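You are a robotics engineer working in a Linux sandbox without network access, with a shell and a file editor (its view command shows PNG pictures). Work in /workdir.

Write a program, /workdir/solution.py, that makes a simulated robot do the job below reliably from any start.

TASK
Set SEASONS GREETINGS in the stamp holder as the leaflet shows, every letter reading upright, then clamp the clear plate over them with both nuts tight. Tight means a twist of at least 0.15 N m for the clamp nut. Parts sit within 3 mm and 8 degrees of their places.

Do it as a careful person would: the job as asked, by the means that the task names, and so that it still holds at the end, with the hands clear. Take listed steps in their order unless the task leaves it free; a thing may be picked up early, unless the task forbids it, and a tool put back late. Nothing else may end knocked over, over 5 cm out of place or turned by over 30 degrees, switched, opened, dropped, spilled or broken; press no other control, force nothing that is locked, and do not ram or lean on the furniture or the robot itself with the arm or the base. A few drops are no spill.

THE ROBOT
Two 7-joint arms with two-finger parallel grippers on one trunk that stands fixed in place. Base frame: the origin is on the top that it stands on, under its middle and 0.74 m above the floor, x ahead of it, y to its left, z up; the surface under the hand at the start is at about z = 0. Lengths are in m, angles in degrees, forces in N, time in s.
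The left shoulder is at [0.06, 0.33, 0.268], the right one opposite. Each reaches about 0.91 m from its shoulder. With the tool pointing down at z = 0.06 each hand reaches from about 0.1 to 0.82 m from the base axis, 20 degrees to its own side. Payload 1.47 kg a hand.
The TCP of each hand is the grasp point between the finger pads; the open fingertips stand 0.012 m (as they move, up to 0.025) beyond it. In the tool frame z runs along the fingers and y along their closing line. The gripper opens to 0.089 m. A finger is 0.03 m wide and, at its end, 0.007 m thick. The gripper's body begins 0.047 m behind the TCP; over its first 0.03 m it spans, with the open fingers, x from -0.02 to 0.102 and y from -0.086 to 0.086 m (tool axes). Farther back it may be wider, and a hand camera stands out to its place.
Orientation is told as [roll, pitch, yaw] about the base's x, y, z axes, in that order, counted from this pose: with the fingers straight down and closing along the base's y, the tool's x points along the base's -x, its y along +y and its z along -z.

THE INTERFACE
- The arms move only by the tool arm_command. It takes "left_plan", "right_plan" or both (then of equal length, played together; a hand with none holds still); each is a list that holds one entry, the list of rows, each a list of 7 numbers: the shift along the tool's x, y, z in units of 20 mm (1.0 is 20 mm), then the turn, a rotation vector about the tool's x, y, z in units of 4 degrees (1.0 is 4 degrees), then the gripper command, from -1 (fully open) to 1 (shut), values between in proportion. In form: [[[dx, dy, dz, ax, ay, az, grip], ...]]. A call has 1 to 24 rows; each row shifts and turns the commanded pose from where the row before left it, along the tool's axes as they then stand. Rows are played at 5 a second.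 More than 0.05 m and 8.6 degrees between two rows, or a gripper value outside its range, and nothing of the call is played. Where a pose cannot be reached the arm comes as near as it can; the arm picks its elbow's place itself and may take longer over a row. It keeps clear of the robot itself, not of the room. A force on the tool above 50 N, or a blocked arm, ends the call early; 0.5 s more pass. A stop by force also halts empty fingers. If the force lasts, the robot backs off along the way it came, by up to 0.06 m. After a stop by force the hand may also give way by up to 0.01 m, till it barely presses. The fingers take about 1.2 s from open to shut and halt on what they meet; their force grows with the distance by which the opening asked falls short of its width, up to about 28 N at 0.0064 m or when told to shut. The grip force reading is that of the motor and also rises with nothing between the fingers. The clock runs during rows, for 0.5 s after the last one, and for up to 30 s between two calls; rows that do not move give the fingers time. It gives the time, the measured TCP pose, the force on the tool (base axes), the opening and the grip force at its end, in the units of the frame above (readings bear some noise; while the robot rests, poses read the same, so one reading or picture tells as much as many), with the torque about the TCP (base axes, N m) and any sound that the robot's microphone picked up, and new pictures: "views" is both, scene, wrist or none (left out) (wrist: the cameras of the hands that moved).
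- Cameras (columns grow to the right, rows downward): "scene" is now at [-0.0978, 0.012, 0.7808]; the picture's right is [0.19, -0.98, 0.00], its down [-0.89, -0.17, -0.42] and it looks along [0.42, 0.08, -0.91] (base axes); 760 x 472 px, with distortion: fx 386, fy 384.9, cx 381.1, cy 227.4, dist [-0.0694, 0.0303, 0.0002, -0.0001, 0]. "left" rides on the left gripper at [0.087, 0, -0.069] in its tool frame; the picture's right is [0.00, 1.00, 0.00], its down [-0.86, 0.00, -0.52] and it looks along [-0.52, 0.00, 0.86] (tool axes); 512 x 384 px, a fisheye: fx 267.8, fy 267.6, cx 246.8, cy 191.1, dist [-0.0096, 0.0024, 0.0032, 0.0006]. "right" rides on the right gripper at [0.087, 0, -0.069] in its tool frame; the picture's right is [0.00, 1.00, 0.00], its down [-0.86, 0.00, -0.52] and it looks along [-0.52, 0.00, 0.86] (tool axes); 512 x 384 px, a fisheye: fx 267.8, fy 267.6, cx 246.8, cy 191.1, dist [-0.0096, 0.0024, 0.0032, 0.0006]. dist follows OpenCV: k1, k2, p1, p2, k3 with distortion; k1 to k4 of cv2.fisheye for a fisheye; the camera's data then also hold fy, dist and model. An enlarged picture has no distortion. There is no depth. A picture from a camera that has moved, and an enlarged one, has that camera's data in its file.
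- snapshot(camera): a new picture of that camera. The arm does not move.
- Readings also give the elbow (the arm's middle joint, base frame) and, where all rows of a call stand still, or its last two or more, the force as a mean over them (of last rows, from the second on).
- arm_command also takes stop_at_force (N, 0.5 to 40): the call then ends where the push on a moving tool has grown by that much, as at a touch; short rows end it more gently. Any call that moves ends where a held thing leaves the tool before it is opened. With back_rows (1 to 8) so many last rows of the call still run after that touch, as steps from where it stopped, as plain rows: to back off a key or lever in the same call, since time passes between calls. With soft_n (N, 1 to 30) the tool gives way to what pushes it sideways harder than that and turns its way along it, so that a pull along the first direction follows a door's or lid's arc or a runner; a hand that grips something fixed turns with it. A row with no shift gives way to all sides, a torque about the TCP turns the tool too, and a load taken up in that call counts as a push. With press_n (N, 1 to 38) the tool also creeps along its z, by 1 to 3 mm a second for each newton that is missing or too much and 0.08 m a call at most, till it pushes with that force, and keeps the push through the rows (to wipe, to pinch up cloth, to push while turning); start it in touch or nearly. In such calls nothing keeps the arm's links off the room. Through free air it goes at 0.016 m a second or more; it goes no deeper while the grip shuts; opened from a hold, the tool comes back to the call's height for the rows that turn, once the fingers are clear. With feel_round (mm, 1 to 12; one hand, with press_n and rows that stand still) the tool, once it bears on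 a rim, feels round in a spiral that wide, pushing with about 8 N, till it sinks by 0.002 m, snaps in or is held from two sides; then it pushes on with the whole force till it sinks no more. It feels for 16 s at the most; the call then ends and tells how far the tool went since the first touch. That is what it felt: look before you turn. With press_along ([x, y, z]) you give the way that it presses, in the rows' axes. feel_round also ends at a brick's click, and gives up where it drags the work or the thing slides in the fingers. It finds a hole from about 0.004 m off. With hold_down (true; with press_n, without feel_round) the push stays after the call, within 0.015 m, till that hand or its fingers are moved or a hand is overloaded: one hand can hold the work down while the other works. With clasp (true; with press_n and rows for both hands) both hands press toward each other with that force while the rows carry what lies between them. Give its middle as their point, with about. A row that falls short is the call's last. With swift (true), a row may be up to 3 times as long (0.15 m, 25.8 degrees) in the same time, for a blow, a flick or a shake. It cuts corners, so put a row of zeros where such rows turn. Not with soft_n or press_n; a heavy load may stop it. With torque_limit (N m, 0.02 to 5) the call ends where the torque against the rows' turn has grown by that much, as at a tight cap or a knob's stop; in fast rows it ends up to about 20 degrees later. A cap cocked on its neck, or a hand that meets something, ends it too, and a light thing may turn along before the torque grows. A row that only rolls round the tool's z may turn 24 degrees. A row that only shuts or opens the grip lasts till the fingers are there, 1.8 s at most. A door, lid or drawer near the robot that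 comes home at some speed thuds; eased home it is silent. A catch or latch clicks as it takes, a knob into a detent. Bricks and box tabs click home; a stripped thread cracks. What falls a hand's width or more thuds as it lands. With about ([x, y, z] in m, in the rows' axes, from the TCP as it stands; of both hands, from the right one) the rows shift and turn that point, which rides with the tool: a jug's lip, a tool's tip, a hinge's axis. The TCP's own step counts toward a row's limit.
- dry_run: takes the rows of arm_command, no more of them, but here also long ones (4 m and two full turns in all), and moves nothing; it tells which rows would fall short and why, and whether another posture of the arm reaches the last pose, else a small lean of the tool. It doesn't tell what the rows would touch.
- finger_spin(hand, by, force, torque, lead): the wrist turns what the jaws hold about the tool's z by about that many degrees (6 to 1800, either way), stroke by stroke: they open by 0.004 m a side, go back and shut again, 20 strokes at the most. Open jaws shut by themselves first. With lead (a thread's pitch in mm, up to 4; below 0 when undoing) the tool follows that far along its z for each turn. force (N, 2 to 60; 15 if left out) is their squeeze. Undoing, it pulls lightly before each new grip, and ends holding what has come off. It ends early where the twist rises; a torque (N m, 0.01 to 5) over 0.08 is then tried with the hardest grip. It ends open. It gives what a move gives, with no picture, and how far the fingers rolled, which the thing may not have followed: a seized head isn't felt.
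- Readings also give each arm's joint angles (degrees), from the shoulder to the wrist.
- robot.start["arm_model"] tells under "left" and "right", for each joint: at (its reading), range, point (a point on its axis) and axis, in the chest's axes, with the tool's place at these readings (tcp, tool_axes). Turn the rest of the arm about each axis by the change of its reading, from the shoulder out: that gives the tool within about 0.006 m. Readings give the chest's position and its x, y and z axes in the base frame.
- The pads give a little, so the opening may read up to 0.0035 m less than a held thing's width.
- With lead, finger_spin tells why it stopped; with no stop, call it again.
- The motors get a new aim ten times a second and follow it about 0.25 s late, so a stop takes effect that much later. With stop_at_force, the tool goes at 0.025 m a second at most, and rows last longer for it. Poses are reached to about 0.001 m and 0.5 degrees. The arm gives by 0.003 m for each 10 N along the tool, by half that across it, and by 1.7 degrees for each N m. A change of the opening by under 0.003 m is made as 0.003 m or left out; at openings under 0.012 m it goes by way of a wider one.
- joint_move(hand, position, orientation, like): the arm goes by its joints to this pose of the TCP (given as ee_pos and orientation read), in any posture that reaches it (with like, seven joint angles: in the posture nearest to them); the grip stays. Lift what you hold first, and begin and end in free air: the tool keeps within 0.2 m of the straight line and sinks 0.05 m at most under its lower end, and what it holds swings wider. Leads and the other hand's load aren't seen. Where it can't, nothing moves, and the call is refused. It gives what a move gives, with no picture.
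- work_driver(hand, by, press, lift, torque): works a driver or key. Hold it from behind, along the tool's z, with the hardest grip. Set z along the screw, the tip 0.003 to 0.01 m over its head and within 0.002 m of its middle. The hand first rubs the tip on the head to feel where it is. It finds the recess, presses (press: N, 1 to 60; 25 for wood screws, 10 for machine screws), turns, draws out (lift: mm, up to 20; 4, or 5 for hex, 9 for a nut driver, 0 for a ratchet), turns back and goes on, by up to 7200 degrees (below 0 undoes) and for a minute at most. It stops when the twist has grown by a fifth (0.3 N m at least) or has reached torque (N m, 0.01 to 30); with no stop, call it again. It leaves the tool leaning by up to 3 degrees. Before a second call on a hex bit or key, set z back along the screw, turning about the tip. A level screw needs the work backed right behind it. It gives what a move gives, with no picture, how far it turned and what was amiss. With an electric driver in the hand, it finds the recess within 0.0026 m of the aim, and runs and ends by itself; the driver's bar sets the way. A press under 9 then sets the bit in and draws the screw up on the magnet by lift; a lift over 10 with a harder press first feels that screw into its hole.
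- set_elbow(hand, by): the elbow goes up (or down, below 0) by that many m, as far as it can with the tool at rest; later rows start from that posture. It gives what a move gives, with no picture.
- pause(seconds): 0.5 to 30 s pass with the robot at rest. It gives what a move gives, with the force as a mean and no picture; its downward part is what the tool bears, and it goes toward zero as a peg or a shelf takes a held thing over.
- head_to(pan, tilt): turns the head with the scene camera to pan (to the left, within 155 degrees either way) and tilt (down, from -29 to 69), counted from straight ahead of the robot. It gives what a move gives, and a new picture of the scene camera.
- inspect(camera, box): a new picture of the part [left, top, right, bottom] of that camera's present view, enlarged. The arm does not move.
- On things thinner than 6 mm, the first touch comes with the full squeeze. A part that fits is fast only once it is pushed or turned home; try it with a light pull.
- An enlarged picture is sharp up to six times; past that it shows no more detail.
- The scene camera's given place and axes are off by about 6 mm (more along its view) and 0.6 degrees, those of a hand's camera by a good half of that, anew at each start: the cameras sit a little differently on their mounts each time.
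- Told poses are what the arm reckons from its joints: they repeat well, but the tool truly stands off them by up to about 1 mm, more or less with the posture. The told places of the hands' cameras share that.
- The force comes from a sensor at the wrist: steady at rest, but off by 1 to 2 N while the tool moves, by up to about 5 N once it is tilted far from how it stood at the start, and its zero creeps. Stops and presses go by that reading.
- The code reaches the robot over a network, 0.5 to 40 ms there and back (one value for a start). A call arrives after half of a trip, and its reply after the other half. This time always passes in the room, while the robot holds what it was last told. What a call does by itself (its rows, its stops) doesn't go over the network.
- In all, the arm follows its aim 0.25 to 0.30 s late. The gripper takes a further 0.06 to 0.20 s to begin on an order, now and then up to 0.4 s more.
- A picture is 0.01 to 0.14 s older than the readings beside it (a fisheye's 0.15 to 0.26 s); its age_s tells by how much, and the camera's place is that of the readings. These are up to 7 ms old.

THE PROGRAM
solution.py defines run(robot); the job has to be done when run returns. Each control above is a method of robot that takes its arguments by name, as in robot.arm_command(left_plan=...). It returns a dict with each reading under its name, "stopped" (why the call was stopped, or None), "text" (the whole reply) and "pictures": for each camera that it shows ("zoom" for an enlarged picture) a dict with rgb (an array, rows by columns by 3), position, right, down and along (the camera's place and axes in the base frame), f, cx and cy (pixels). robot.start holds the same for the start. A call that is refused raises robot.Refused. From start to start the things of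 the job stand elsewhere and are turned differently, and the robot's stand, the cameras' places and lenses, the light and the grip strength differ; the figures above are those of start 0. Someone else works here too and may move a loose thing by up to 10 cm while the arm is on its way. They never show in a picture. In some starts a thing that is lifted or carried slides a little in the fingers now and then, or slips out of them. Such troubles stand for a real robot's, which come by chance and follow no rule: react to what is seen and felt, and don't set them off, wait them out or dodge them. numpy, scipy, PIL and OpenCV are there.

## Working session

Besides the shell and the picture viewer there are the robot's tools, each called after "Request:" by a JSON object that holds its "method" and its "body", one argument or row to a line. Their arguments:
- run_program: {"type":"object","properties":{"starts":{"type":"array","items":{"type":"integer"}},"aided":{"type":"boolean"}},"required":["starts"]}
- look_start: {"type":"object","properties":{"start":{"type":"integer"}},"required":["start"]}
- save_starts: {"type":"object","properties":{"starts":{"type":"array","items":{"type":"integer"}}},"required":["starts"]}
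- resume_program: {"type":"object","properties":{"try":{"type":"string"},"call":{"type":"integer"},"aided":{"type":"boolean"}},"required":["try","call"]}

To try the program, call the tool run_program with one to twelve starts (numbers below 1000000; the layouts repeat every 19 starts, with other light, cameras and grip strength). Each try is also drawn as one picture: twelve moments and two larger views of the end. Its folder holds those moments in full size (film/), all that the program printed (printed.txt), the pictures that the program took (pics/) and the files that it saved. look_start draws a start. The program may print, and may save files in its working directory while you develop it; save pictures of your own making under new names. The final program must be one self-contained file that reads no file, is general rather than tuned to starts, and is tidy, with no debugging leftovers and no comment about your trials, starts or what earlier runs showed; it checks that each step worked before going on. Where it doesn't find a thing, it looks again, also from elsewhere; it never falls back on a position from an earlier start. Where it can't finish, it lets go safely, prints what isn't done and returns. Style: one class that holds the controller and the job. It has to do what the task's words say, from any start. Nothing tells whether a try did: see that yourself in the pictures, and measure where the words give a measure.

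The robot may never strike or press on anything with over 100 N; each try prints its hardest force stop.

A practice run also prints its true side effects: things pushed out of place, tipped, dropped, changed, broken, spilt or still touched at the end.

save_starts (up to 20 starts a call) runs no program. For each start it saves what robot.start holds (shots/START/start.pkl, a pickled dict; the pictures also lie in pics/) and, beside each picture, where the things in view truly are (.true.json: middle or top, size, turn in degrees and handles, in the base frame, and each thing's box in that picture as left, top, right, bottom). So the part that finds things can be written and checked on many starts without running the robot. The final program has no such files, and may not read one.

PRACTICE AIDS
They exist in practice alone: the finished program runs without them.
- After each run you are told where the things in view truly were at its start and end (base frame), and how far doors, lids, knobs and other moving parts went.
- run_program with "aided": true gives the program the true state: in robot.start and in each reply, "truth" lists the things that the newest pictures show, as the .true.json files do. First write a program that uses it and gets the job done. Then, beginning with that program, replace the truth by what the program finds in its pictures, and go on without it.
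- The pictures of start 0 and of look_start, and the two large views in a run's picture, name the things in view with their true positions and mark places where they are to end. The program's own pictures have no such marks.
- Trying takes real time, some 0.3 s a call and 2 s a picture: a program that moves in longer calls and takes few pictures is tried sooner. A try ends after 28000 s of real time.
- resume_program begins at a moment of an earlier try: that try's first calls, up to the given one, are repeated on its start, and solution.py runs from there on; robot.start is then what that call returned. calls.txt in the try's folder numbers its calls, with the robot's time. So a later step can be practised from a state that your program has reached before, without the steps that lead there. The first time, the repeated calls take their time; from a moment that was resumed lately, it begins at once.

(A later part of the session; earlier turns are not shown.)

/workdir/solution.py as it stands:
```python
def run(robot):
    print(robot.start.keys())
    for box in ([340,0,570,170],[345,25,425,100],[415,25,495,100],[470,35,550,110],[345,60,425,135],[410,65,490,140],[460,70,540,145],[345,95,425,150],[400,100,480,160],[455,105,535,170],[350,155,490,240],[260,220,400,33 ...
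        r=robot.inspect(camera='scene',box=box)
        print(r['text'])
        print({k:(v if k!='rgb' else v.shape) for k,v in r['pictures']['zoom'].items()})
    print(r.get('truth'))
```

View /workdir/scratch/a.png

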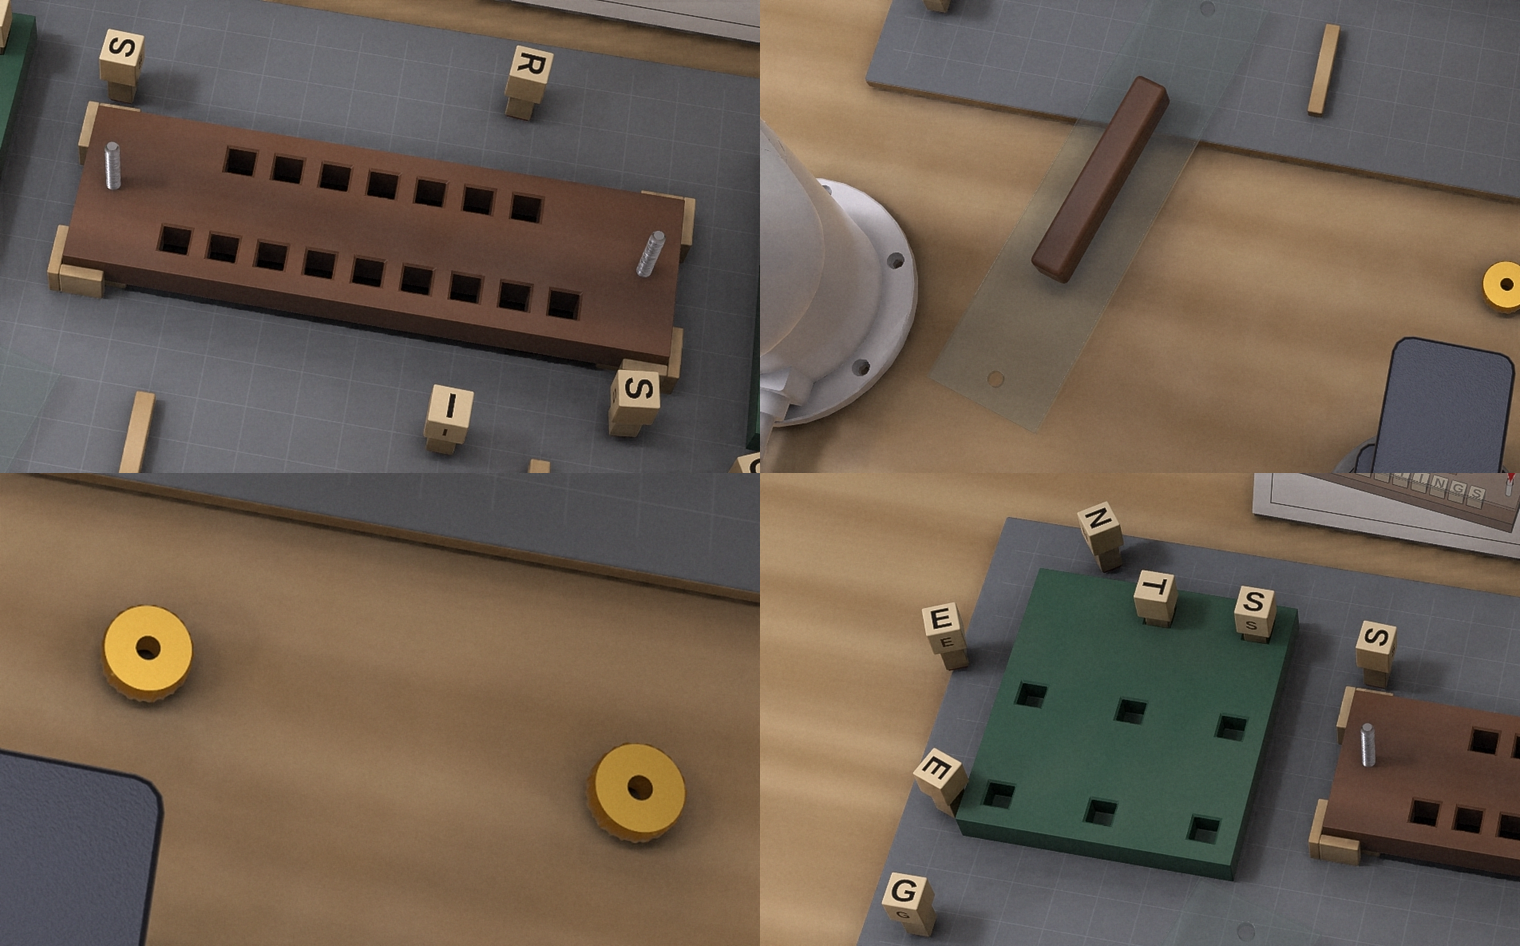

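```bash
cd /workdir; python3 -c "
from PIL import Image
ims=[Image.open(f'runs/002_start0/pics/{i:03d}_zoom.png') for i in (3,6,7,8,9,10)]
W=Image.new('RGB',(760*2,473*3))
for j in range(6):
    W.paste(ims[j],((j%2)*760,(j//2)*473))
W.save(f'scratch/a.png')
"
```

```text
(no output)
```

View /workdir/scratch/a.png

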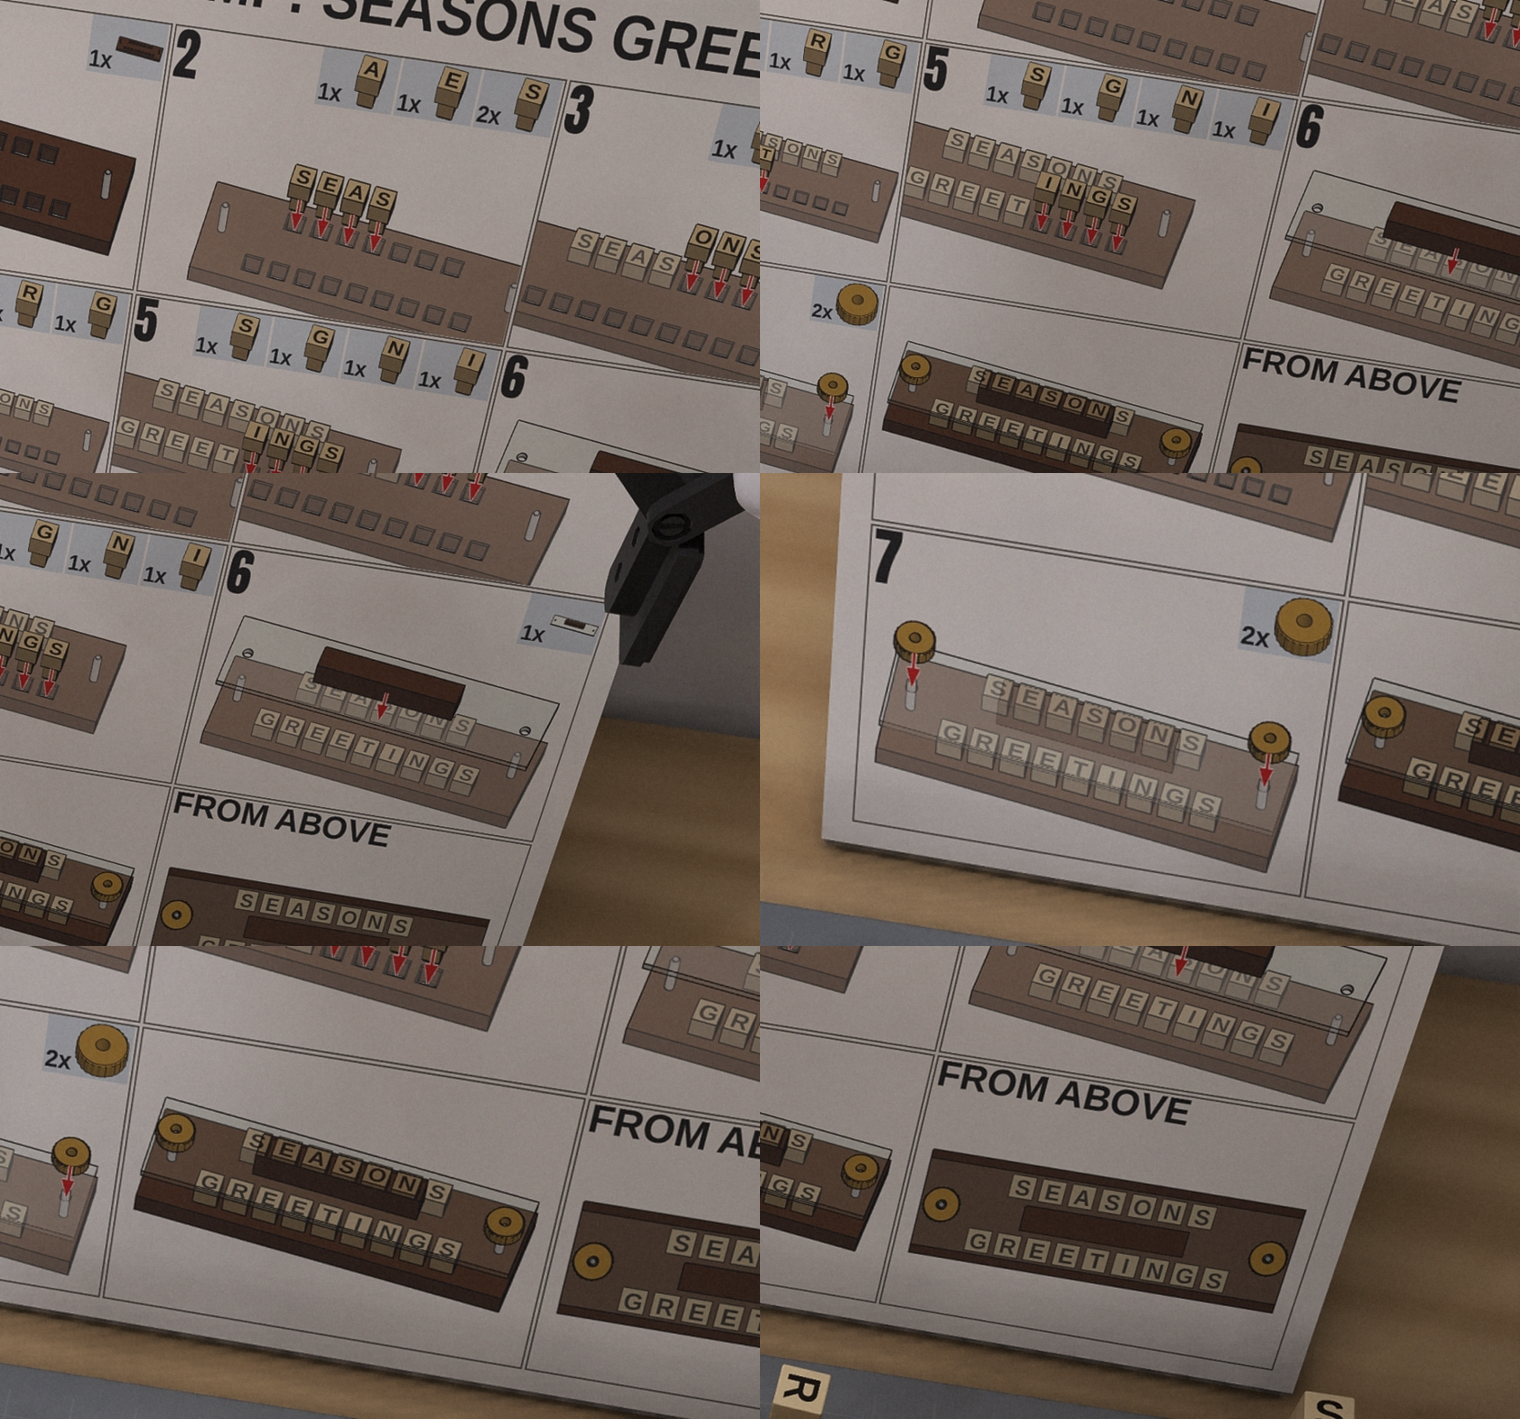

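View /workdir/scratch/m1.png

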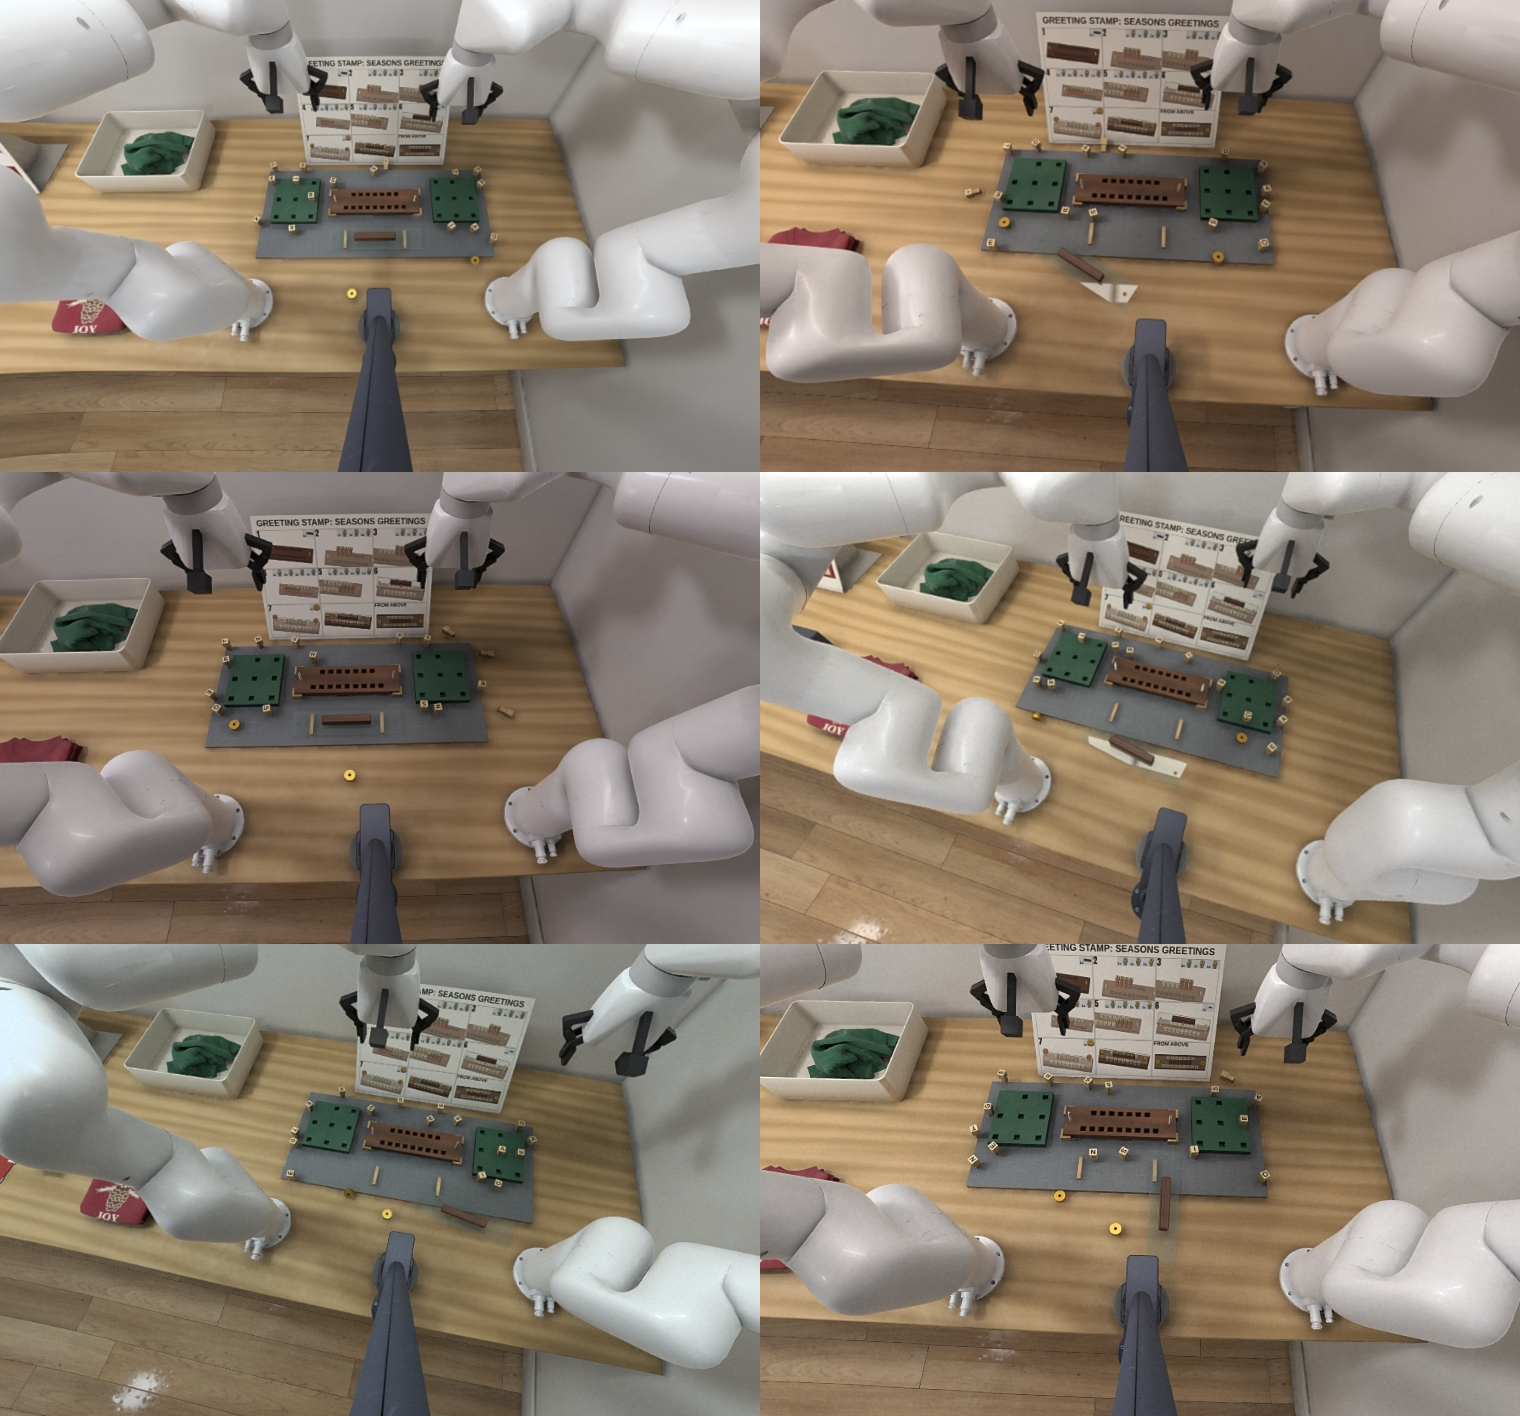

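View /workdir/scratch/m2.png

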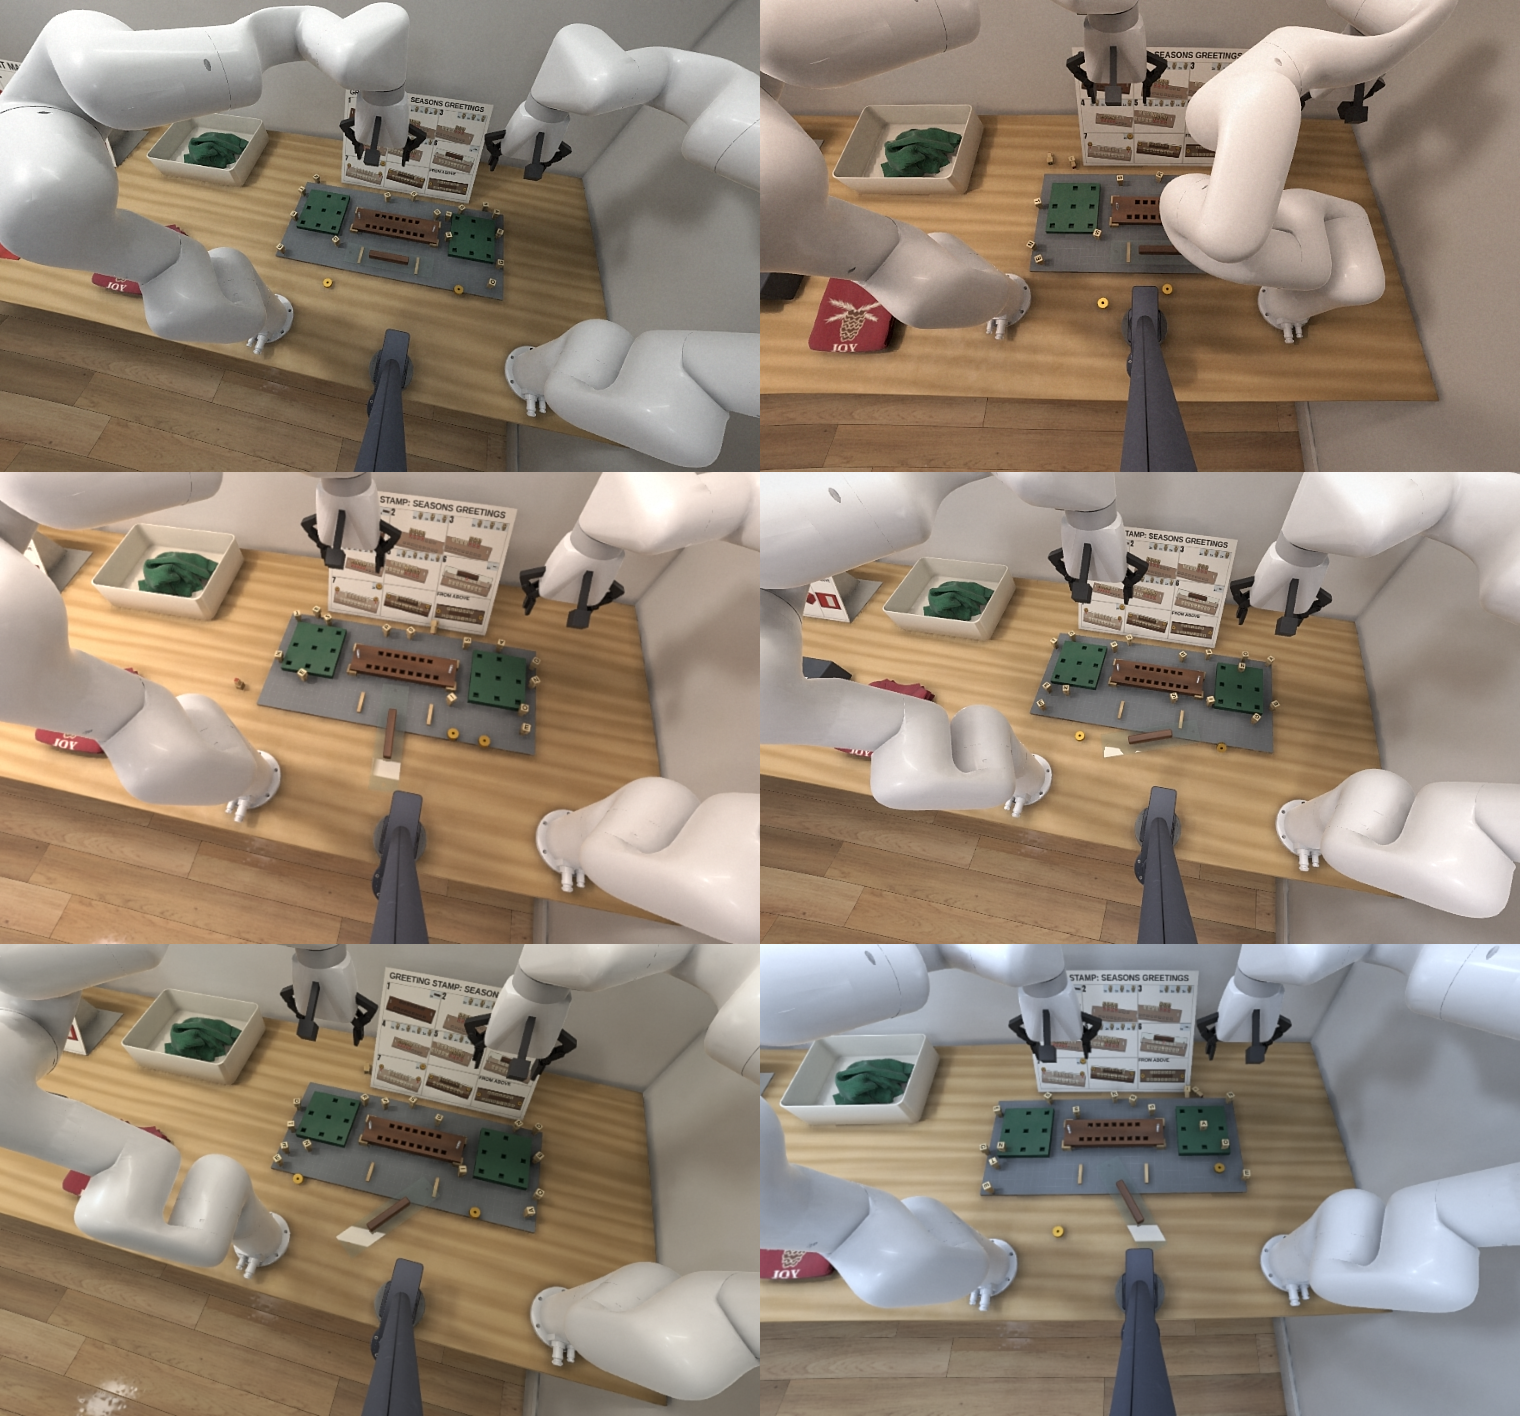

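```bash
cd /workdir; mkdir -p dev; cat > dev/base0.py <<'E'
import numpy as np, time, pickle, cv2
from scipy.spatial.transform import Rotation as Rot
DOWN=np.diag([-1.,1,-1])
def rz(a): return Rot.from_euler('z',a,degrees=True).as_matrix()
def ry(a): return Rot.from_euler('y',a,degrees=True).as_matrix()
def rx(a): return Rot.from_euler('x',a,degrees=True).as_matrix()
class B:
    def __init__(s,robot):
        s.r=robot; s.st=dict(robot.start); s.grip={'left':-1.,'right':-1.}; s.n=0
    def up(s,r):
        s.st.update(r); return r
    def pose(s,h):
        return np.array(s.st[h+'_ee_pos']), Rot.from_euler('xyz',s.st[h+'_orientation'],degrees=True).as_matrix()@DOWN
    def rows(s,h,p1,R1,step=0.04,turn=8.,n=1):
        p0,R0=s.pose(h); p1=np.array(p1,float)
        w=Rot.from_matrix(R0.T@R1).as_rotvec()
        n=int(max(n,np.ceil(np.linalg.norm(p1-p0)/step),np.ceil(np.degrees(np.linalg.norm(w))/turn)))
        out=[]
        for i in range(n):
            Ri=R0@Rot.from_rotvec(w*i/n).as_matrix()
            out.append([*(Ri.T@(p1-p0)/n/0.02),*(np.degrees(w)/n/4),s.grip[h]])
        return [[float(x) for x in r] for r in out]
    def go(s,h,p,R,step=0.04,n=1,show=True,**kw):
        rows=s.rows(h,p,R,step,n=n)
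        for i in range(0,len(rows),24):
            t=time.time()
            r=s.up(s.r.arm_command(**{h+'_plan':[rows[i:i+24]]},**kw))
            if r['stopped']: break
        if show:
            q,Q=s.pose(h)
            print('go',h,'rows',len(rows),'t',r['clock'],'real %.1f'%(time.time()-t),'err mm',np.round((q-p)*1e3,1),'deg',np.round(np.degrees(Rot.from_matrix(Q@R.T).as_rotvec()),2),'F',r[h+'_ft_force'],'w',r[h+'_gripper_width'],'J',r[h+'_joint angles'],r['stopped'])
        return r
    def setw(s,h,w,n=1):
        s.grip[h]=float(np.clip(1-2*w/0.089,-1,1))
        r=s.up(s.r.arm_command(**{h+'_plan':[[[0,0,0,0,0,0,s.grip[h]]]*n]}))
        print('setw',w,r[h+'_gripper_width'],r[h+'_finger_force'],r['clock'],r[h+'_ft_force'],r[h+'_ee_pos'])
        return r
    def keep(s,name,pic,h=None):
        d=dict(pic); d['state']={k:v for k,v in s.st.items() if k not in('pictures','text','arm_model')}
        pickle.dump(d,open(name+'.pkl','wb')); return d
    def snap(s,cam,name):
        t=time.time(); r=s.r.snapshot(camera=cam); s.up(r); print('snap real %.1f'%(time.time()-t))
        return s.keep(name,r['pictures'][cam])
    def zoom(s,cam,box,name):
        t=time.time(); r=s.r.inspect(camera=cam,box=[int(b) for b in box]); s.up(r); print('zoom real %.1f'%(time.time()-t),r['text'][:60])
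        return s.keep(name,r['pictures']['zoom'])
E
cat dev/base0.py > solution.py; cat >> solution.py <<'E'
def run(robot):
    import os
    print(os.getcwd(), os.listdir('.'), os.path.exists('/workdir/dev/base0.py'))
    b=B(robot)
    r=b.go('left',[0.33,0.30,0.25],DOWN); print(r['text'])
    b.go('right',[0.36,-0.02,0.20],DOWN)
    p=b.snap('right','h0')
    p=b.zoom('right',[128,60,384,252],'h0z'); print({k:v for k,v in p.items() if k not in('rgb','state')})
    p=b.zoom('right',[0,0,128,96],'h0c'); print({k:v for k,v in p.items() if k not in('rgb','state')})
    for w in (0.06,0.04,0.025,0.016,0.0):
        b.setw('right',w)
        b.zoom('right',[128,170,384,362],'f%d'%(w*1000))
    b.setw('right',0.089)
    b.go('right',[0.35,0.0,0.13],rz(90)@DOWN)
    b.snap('right','h1')
    b.zoom('right',[128,60,384,252],'h1z')
    b.go('right',[0.35,0.0,0.13],rz(0)@DOWN)
    b.go('right',[0.35,0.0,0.13],rz(-90)@DOWN)
    b.snap('right','h2')
    b.zoom('right',[128,60,384,252],'h2z')
    print(robot.dry_run(right_plan=[[[0,0,0,0,0,20,-1]]])['text'])
    print(robot.dry_run(right_plan=[[[0,0,0,0,0,-40,-1],[0,0,0,0,0,-20,-1],[0,0,0,0,0,-20,-1]]]))
E
```

```text
(no output)
```

Request:
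{"method": "run_program", "body": {
  "starts": [0]
}}

```text
start 0: the program ran to its end; ended at 20 s after 25 calls; force stops 0; side effects: none; picture: runs/003_start0/film.png
truly, at the start (base frame, m): peg letter s middle [0.399, 0.128, 0.028], turned -3.0 degrees; peg letter e middle [0.293, 0.307, 0.028], turned 160.0 degrees; peg letter a middle [0.233, -0.286, 0.028], turned 174.0 degrees; peg letter s middle [0.405, 0.187, 0.032], turned -90.0 degrees; peg letter o middle [0.306, -0.309, 0.028], turned 4.0 degrees; peg letter n middle [0.442, -0.265, 0.028], turned 29.0 degrees; peg letter s middle [0.445, -0.21, 0.028], turned -90.0 degrees; peg letter g middle [0.231, 0.303, 0.028], turned -90.0 degrees; peg letter r middle [0.423, -0.043, 0.028], turned 175.0 degrees; peg letter e middle [0.374, -0.301, 0.028], turned -45.0 degrees; peg letter e middle [0.371, 0.329, 0.028], turned -65.0 degrees; peg letter t middle [0.405, 0.235, 0.032], turned -180.0 degrees; peg letter i middle [0.259, -0.03, 0.028], turned -91.0 degrees; peg letter n middle [0.441, 0.272, 0.028], turned 37.0 degrees; peg letter g middle [0.254, -0.151, 0.028], turned -65.0 degrees; peg letter s middle [0.28, -0.101, 0.028], turned -173.0 degrees
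truly, at the end (base frame, m): peg letter s middle [0.399, 0.128, 0.028], turned -3.0 degrees; peg letter e middle [0.293, 0.307, 0.028], turned 160.0 degrees; peg letter a middle [0.233, -0.286, 0.028], turned 174.0 degrees; peg letter s middle [0.405, 0.187, 0.032], turned -90.0 degrees; peg letter o middle [0.306, -0.309, 0.028], turned 4.0 degrees; peg letter n middle [0.442, -0.265, 0.028], turned 29.0 degrees; peg letter s middle [0.445, -0.21, 0.028], turned -90.0 degrees; peg letter g middle [0.231, 0.303, 0.028], turned -90.0 degrees; peg letter r middle [0.423, -0.043, 0.028], turned 175.0 degrees; peg letter e middle [0.374, -0.301, 0.028], turned -45.0 degrees; peg letter e middle [0.371, 0.329, 0.028], turned -65.0 degrees; peg letter t middle [0.405, 0.235, 0.032], turned -180.0 degrees; peg letter i middle [0.259, -0.03, 0.028], turned -91.0 degrees; peg letter n middle [0.441, 0.272, 0.028], turned 37.0 degrees; peg letter g middle [0.254, -0.151, 0.028], turned -65.0 degrees; peg letter s middle [0.28, -0.101, 0.028], turned -173.0 degrees
 right rows 6 t 3.2 real 1.0 err mm [-0.1  0.3 -0.2] deg [-0.3  0.   0. ] F [0.3, 0.8, 0.3] w 0.0888 J [92.7, -7.5, -45.3, 127.5, -6.5, 58.1, -128.9] None
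snap real 1.0
zoom real 0.8 1.67 times; it has an f, cx and cy of its own
{'position': array([ 0.2735, -0.019 ,  0.2693]), 'right': array([-0.001 ,  1.    , -0.0054]), 'down': array([0.8552, 0.0037, 0.5182]), 'along': array([ 0.5182, -0.004 , -0.8552]), 'f': 446.1, 'cx': 233.7, 'cy': 331.7, 'age_s': 0.2}
zoom real 0.7 1.10 times; it has an f, cx and cy of its own
{'position': array([ 0.2735, -0.019 ,  0.2692]), 'right': array([-0.0011,  1.    , -0.0053]), 'down': array([0.8552, 0.0037, 0.5182]), 'along': array([ 0.5182, -0.0039, -0.8552]), 'f': 293.6, 'cx': 629.4, 'cy': 629.4, 'age_s': 0.21}
setw 0.06 0.0599 0.0 4.4 [0.0, 0.0, 0.2] [0.3598, -0.0196, 0.1996]
zoom real 0.7 1.54 times; it has an f, cx and cy of its own
setw 0.04 0.04 0.0 5.5 [0.0, 0.0, 0.4] [0.3598, -0.0196, 0.1996]
zoom real 1.1 1.54 times; it has an f, cx and cy of its own
setw 0.025 0.0248 0.2 6.7 [-0.2, 0.0, 0.2] [0.3598, -0.0197, 0.1996]
zoom real 0.8 1.54 times; it has an f, cx and cy of its own
setw 0.016 0.0159 0.0 7.9 [0.1, 0.0, 0.1] [0.3598, -0.0197, 0.1995]
zoom real 0.8 1.54 times; it has an f, cx and cy of its own
setw 0.0 0.0 22.6 9.1 [-0.1, -0.1, 0.2] [0.3598, -0.0196, 0.1995]
zoom real 0.9 1.54 times; it has an f, cx and cy of its own
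setw 0.089 0.0888 0.0 11.1 [0.1, 0.2, 0.0] [0.3601, -0.02, 0.1994]
go right rows 12 t 14.4 real 2.5 err mm [0.7 0.1 0.1] deg [ 0.3 -0.   0. ] F [0.1, -0.2, 0.0] w 0.0888 J [148.4, -66.4, -82.1, 126.2, -66.4, 81.9, -175.4] None
snap real 1.8
zoom real 0.8 1.67 times; it has an f, cx and cy of its own
go right rows 12 t 17.4 real 1.8 err mm [-1.  -0.2  0.1] deg [-0.2 -0.1  0.1] F [0.2, 0.0, 0.0] w 0.0888 J [146.7, -51.4, -86.5, 127.4, -56.1, 70.3, -90.9] None
go right rows 12 t 20.3 real 2.6 err mm [0.6 0.8 0.6] deg [ 0.   0.  -0.5] F [0.3, -0.1, 0.0] w 0.0888 J [145.7, -32.6, -91.7, 129.2, -39.9, 57.0, -11.3] None
snap real 1.1
zoom real 0.9 1.67 times; it has an f, cx and cy of its own
every row is in reach
{'stopped': None, 'text': 'right hand would fall short: row 2, 3 (row 2: joint 7 at its end (1 is at the shoulder); short by 0.0 m and 54.0 degrees; another posture of the arm reaches the last pose)', 'right hand would fall short': 'row 2, 3 (row 2: joint 7 at its end (1 is at the shoulder); short by 0.0 m and 54.0 degrees; another posture of the arm reaches the last pose)', 'pictures': {}}
```

```bash
cd /workdir; head -c 2200 runs/003_start0/printed.txt; ls runs/003_start0; cat > dev/mont.py <<'E'
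import sys,pickle,numpy as np
from PIL import Image, ImageDraw
def load(f):
    if f.endswith('.pkl'): return Image.fromarray(pickle.load(open(f,'rb'))['rgb'])
    return Image.open(f).convert('RGB')
def mont(files,out,cols=2,scale=1.0):
    ims=[load(f) if isinstance(f,str) else Image.fromarray(f) for f in files]
    if scale!=1: ims=[i.resize((int(i.width*scale),int(i.height*scale)),Image.LANCZOS) for i in ims]
    w=max(i.width for i in ims); h=max(i.height for i in ims)
    W=Image.new('RGB',(w*cols,h*((len(ims)+cols-1)//cols)))
    for j,i in enumerate(ims): W.paste(i,((j%cols)*w,(j//cols)*h))
    W.save(out)
if __name__=='__main__':
    mont(sys.argv[3:],'/workdir/scratch/a.png',int(sys.argv[1]),float(sys.argv[2]))
E
cd runs/003_start0; python3 ../../dev/mont.py 3 1 h0.pkl h0z.pkl f60.pkl f25.pkl f16.pkl f0.pkl h1.pkl h1z.pkl h2z.pkl
```

```text
/workdir/runs/003_start0 ['.link', 'solution.py', 'printed.txt', 'pics'] True
go left rows 4 t 1.4 real 0.9 err mm [-0.3  0.  -0.1] deg [-0.1 -0.1  0.1] F [0.0, 0.3, 0.0] w 0.0888 J [30.3, -44.3, -18.9, 148.1, -13.5, 74.8, -159.8] None
clock: 1.4
left_ee_pos: [0.3297, 0.3, 0.2499]
left_orientation: [-0.1, -0.1, 0.1]
left_ft_force: [0.0, 0.3, 0.0]
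left_torque: [-0.03, 0.0, 0.01]
left_gripper_width: 0.0888
left_finger_force: 0.0
left_joint angles: [30.3, -44.3, -18.9, 148.1, -13.5, 74.8, -159.8]
left_elbow: [-0.0779, 0.4298, 0.512]
right_ee_pos: [0.4135, -0.2069, 0.311]
right_orientation: [0.0, -0.1, 0.1]
right_ft_force: [0.2, 0.2, 0.0]
right_torque: [-0.03, 0.02, 0.0]
right_gripper_width: 0.0888
right_finger_force: 0.1
right_joint angles: [79.9, -33.2, -46.8, 122.5, -23.8, 82.4, -138.5]
right_elbow: [0.075, -0.465, 0.5329]
left joints allow a turn about the tool's z of: [80.0, -360.0]
chest position: [-0.0, 0.0001, 0.2678]
chest axes: [[1.0, 0.0, 0.0], [0.0, 1.0, 0.0], [0.0, 0.0, 1.0]]
head pan, tilt: [11.0, 64.9]
go right rows 6 t 3.2 real 1.0 err mm [-0.1  0.3 -0.2] deg [-0.3  0.   0. ] F [0.3, 0.8, 0.3] w 0.0888 J [92.7, -7.5, -45.3, 127.5, -6.5, 58.1, -128.9] None
snap real 1.0
zoom real 0.8 1.67 times; it has an f, cx and cy of its own
{'position': array([ 0.2735, -0.019 ,  0.2693]), 'right': array([-0.001 ,  1.    , -0.0054]), 'down': array([0.8552, 0.0037, 0.5182]), 'along': array([ 0.5182, -0.004 , -0.8552]), 'f': 446.1, 'cx': 233.7, 'cy': 331.7, 'age_s': 0.2}
zoom real 0.7 1.10 times; it has an f, cx and cy of its own
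{'position': array([ 0.2735, -0.019 ,  0.2692]), 'right': array([-0.0011,  1.    , -0.0053]), 'down': array([0.8552, 0.0037, 0.5182]), 'along': array([ 0.5182, -0.0039, -0.8552]), 'f': 293.6, 'cx': 629.4, 'cy': 629.4, 'age_s': 0.21}
setw 0.06 0.0599 0.0 4.4 [0.0, 0.0, 0.2] [0.3598, -0.0196, 0.1996]
zoom real 0.7 1.54 times; it has an f, cx and cy of its own
setw 0.04 0.04 0.0 5.5 [0.0, 0.0, 0.4] [0.3598, -0.0196, 0.1996]
zoom real 1.1 1.54 times; it has an f, cx and cy of its own
setw 0.025 0.0248 0.2 6.7 [-0.2, 0.0, 0.2] [0.3598, -0.0197, 0.1996]
zoom real 0.8 1.54 times; it has an f, cx and cy of its own
setw 0.016 0.0159 0.0 7.9 [0.1, 0.calls.txt
f0.pkl
f16.pkl
f25.pkl
f40.pkl
f60.pkl
film
film.png
h0.pkl
h0c.pkl
h0z.pkl
h1.pkl
h1z.pkl
h2.pkl
h2z.pkl
pics
printed.txt
solution.py
```

View /workdir/scratch/a.png

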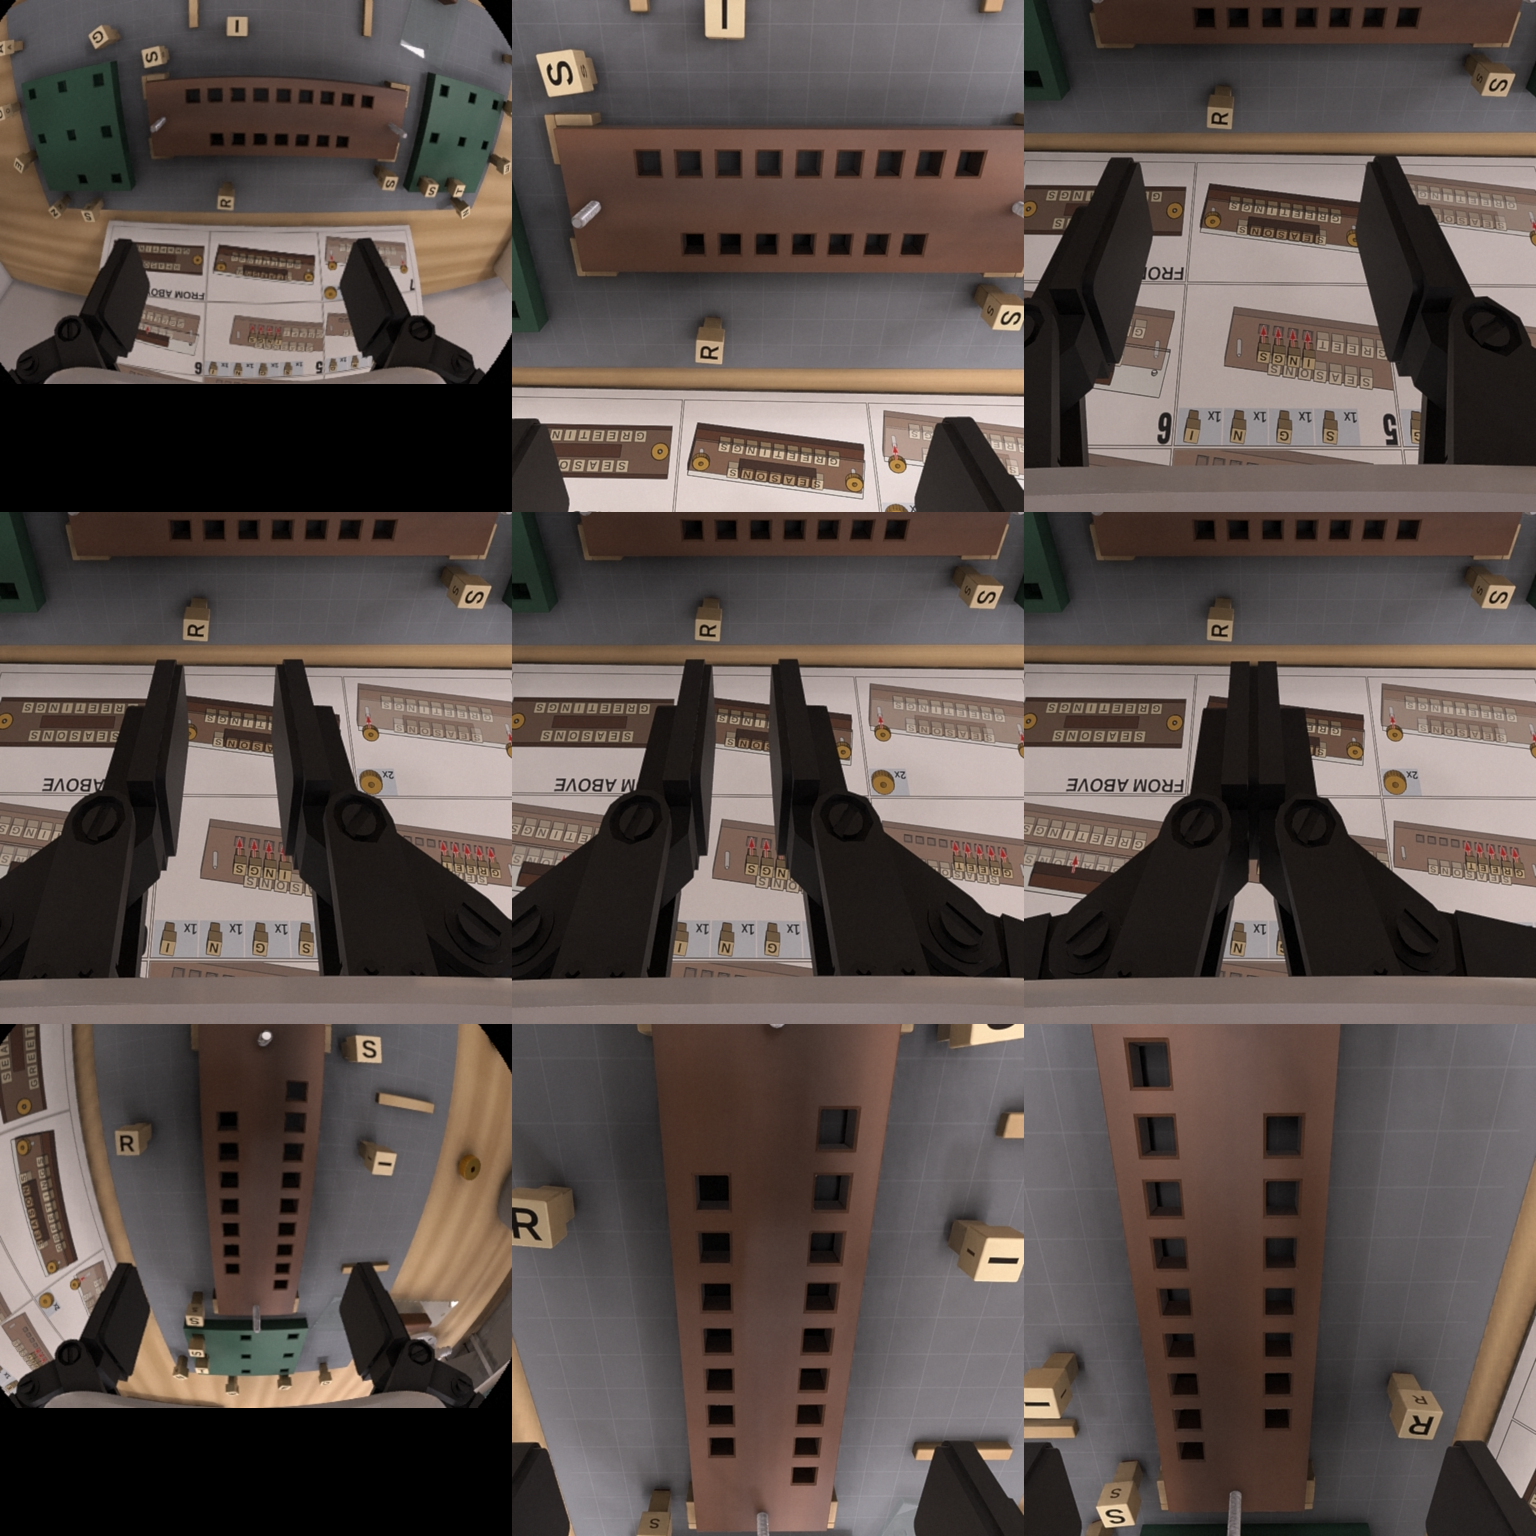

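```bash
cd /workdir; cat >> dev/base0.py <<'E'
    def tozoom(s,h,pt,half,name):
        # zoom of hand camera round a base point, half = half-width in tan units
        p,R=s.pose(h)
        C=np.array([[0,1,0],[-0.8552,0,-0.5183],[-0.5183,0,0.8552]])
        q=C@(R.T@(np.array(pt)-p)-np.array([0.087,0,-0.069])); u=q[:2]/q[2]
        pts=np.array([[u[0]+a*half,u[1]+b*half] for a,b in((-1,0),(1,0),(0,-1),(0,1))])
        r=np.linalg.norm(pts,axis=1,keepdims=True); px=pts/r*np.arctan(r)*267.8+[246.8,191.1]
        box=[max(0,px[:,0].min()),max(0,px[:,1].min()),min(512,px[:,0].max()),min(384,px[:,1].max())]
        return s.zoom(h,box,name)
    def look(s,h,pt,R,d,half,name,off=-8):
        a=np.radians(31.2+off)
        t=np.array([0.087,0,-0.069])+d*np.array([-np.sin(a),0,np.cos(a)])
        p=np.array(pt)-R@t
        s.go(h,p,R); s.go(h,p,R,show=False)
        return s.tozoom(h,pt,half,name)
E
cat dev/base0.py > solution.py; cat >> solution.py <<'E'
def run(robot):
    b=B(robot)
    b.go('left',[0.30,0.38,0.25],DOWN)
    H=[0.35,0.015,0.03]
    b.go('right',[0.36,-0.02,0.22],DOWN)
    for i,(y,t,d) in enumerate([(0,0,.27),(0,-25,.27),(0,25,.27),(45,0,.25),(80,0,.25),(80,-25,.25),(-45,0,.25),(-90,0,.25),(-90,-25,.25),(-90,25,.25),(-150,0,.27)]):
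        b.look('right',H,rz(y)@ry(t)@DOWN,d,0.5,'holder%d'%i)
    b.go('right',[0.33,-0.02,0.2],rz(-60)@DOWN)
    b.look('right',[0.35,-0.09,0.035],rz(-20)@ry(-25)@DOWN,0.25,0.2,'stud0')
    for i,(y,t) in enumerate([(0,-25),(-40,-25),(-90,-25),(-135,-25),(60,-25),(0,20)]):
        b.look('right',[0.259,-0.03,0.028],rz(y)@ry(t)@DOWN,0.23,0.16,'pegI%d'%i)
        b.tozoom('right',[0.28,-0.101,0.028],0.16,'pegS%d'%i)
    for i,(y,t) in enumerate([(80,-25),(60,-25),(0,-20)]):
        b.look('right',[0.423,-0.043,0.028],rz(y)@ry(t)@DOWN,0.23,0.16,'pegR%d'%i)
    for i,(y,t) in enumerate([(0,20),(-90,-25),(60,-25)]):
        b.look('right',[0.135,-0.14,0.005],rz(y)@ry(t)@DOWN,0.23,0.16,'nut%d'%i)
    b.look('right',[0.55,-0.14,0.08],rz(80)@ry(-25)@DOWN,0.35,0.6,'leaf0')
    b.snap('right','leaf1')
    b.go('right',[0.30,-0.38,0.25],DOWN)
    for i,(y,t) in enumerate([(0,20),(-60,0),(-90,-25),(-90,20),(-150,-15),(45,0)]):
        b.look('left',[0.16,0.195,0.01],rz(y)@ry(t)@DOWN,0.26,0.5,'plate%d'%i)
    b.go('left',[0.30,0.2,0.2],DOWN)
    for i,(y,t) in enumerate([(0,0),(60,0),(-90,0),(0,25)]):
        b.look('left',H,rz(y)@ry(t)@DOWN,0.27,0.5,'lholder%d'%i)
    b.go('left',[0.30,0.38,0.25],DOWN)
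    b.snap('scene','sc')
E
```

```text
(no output)
```

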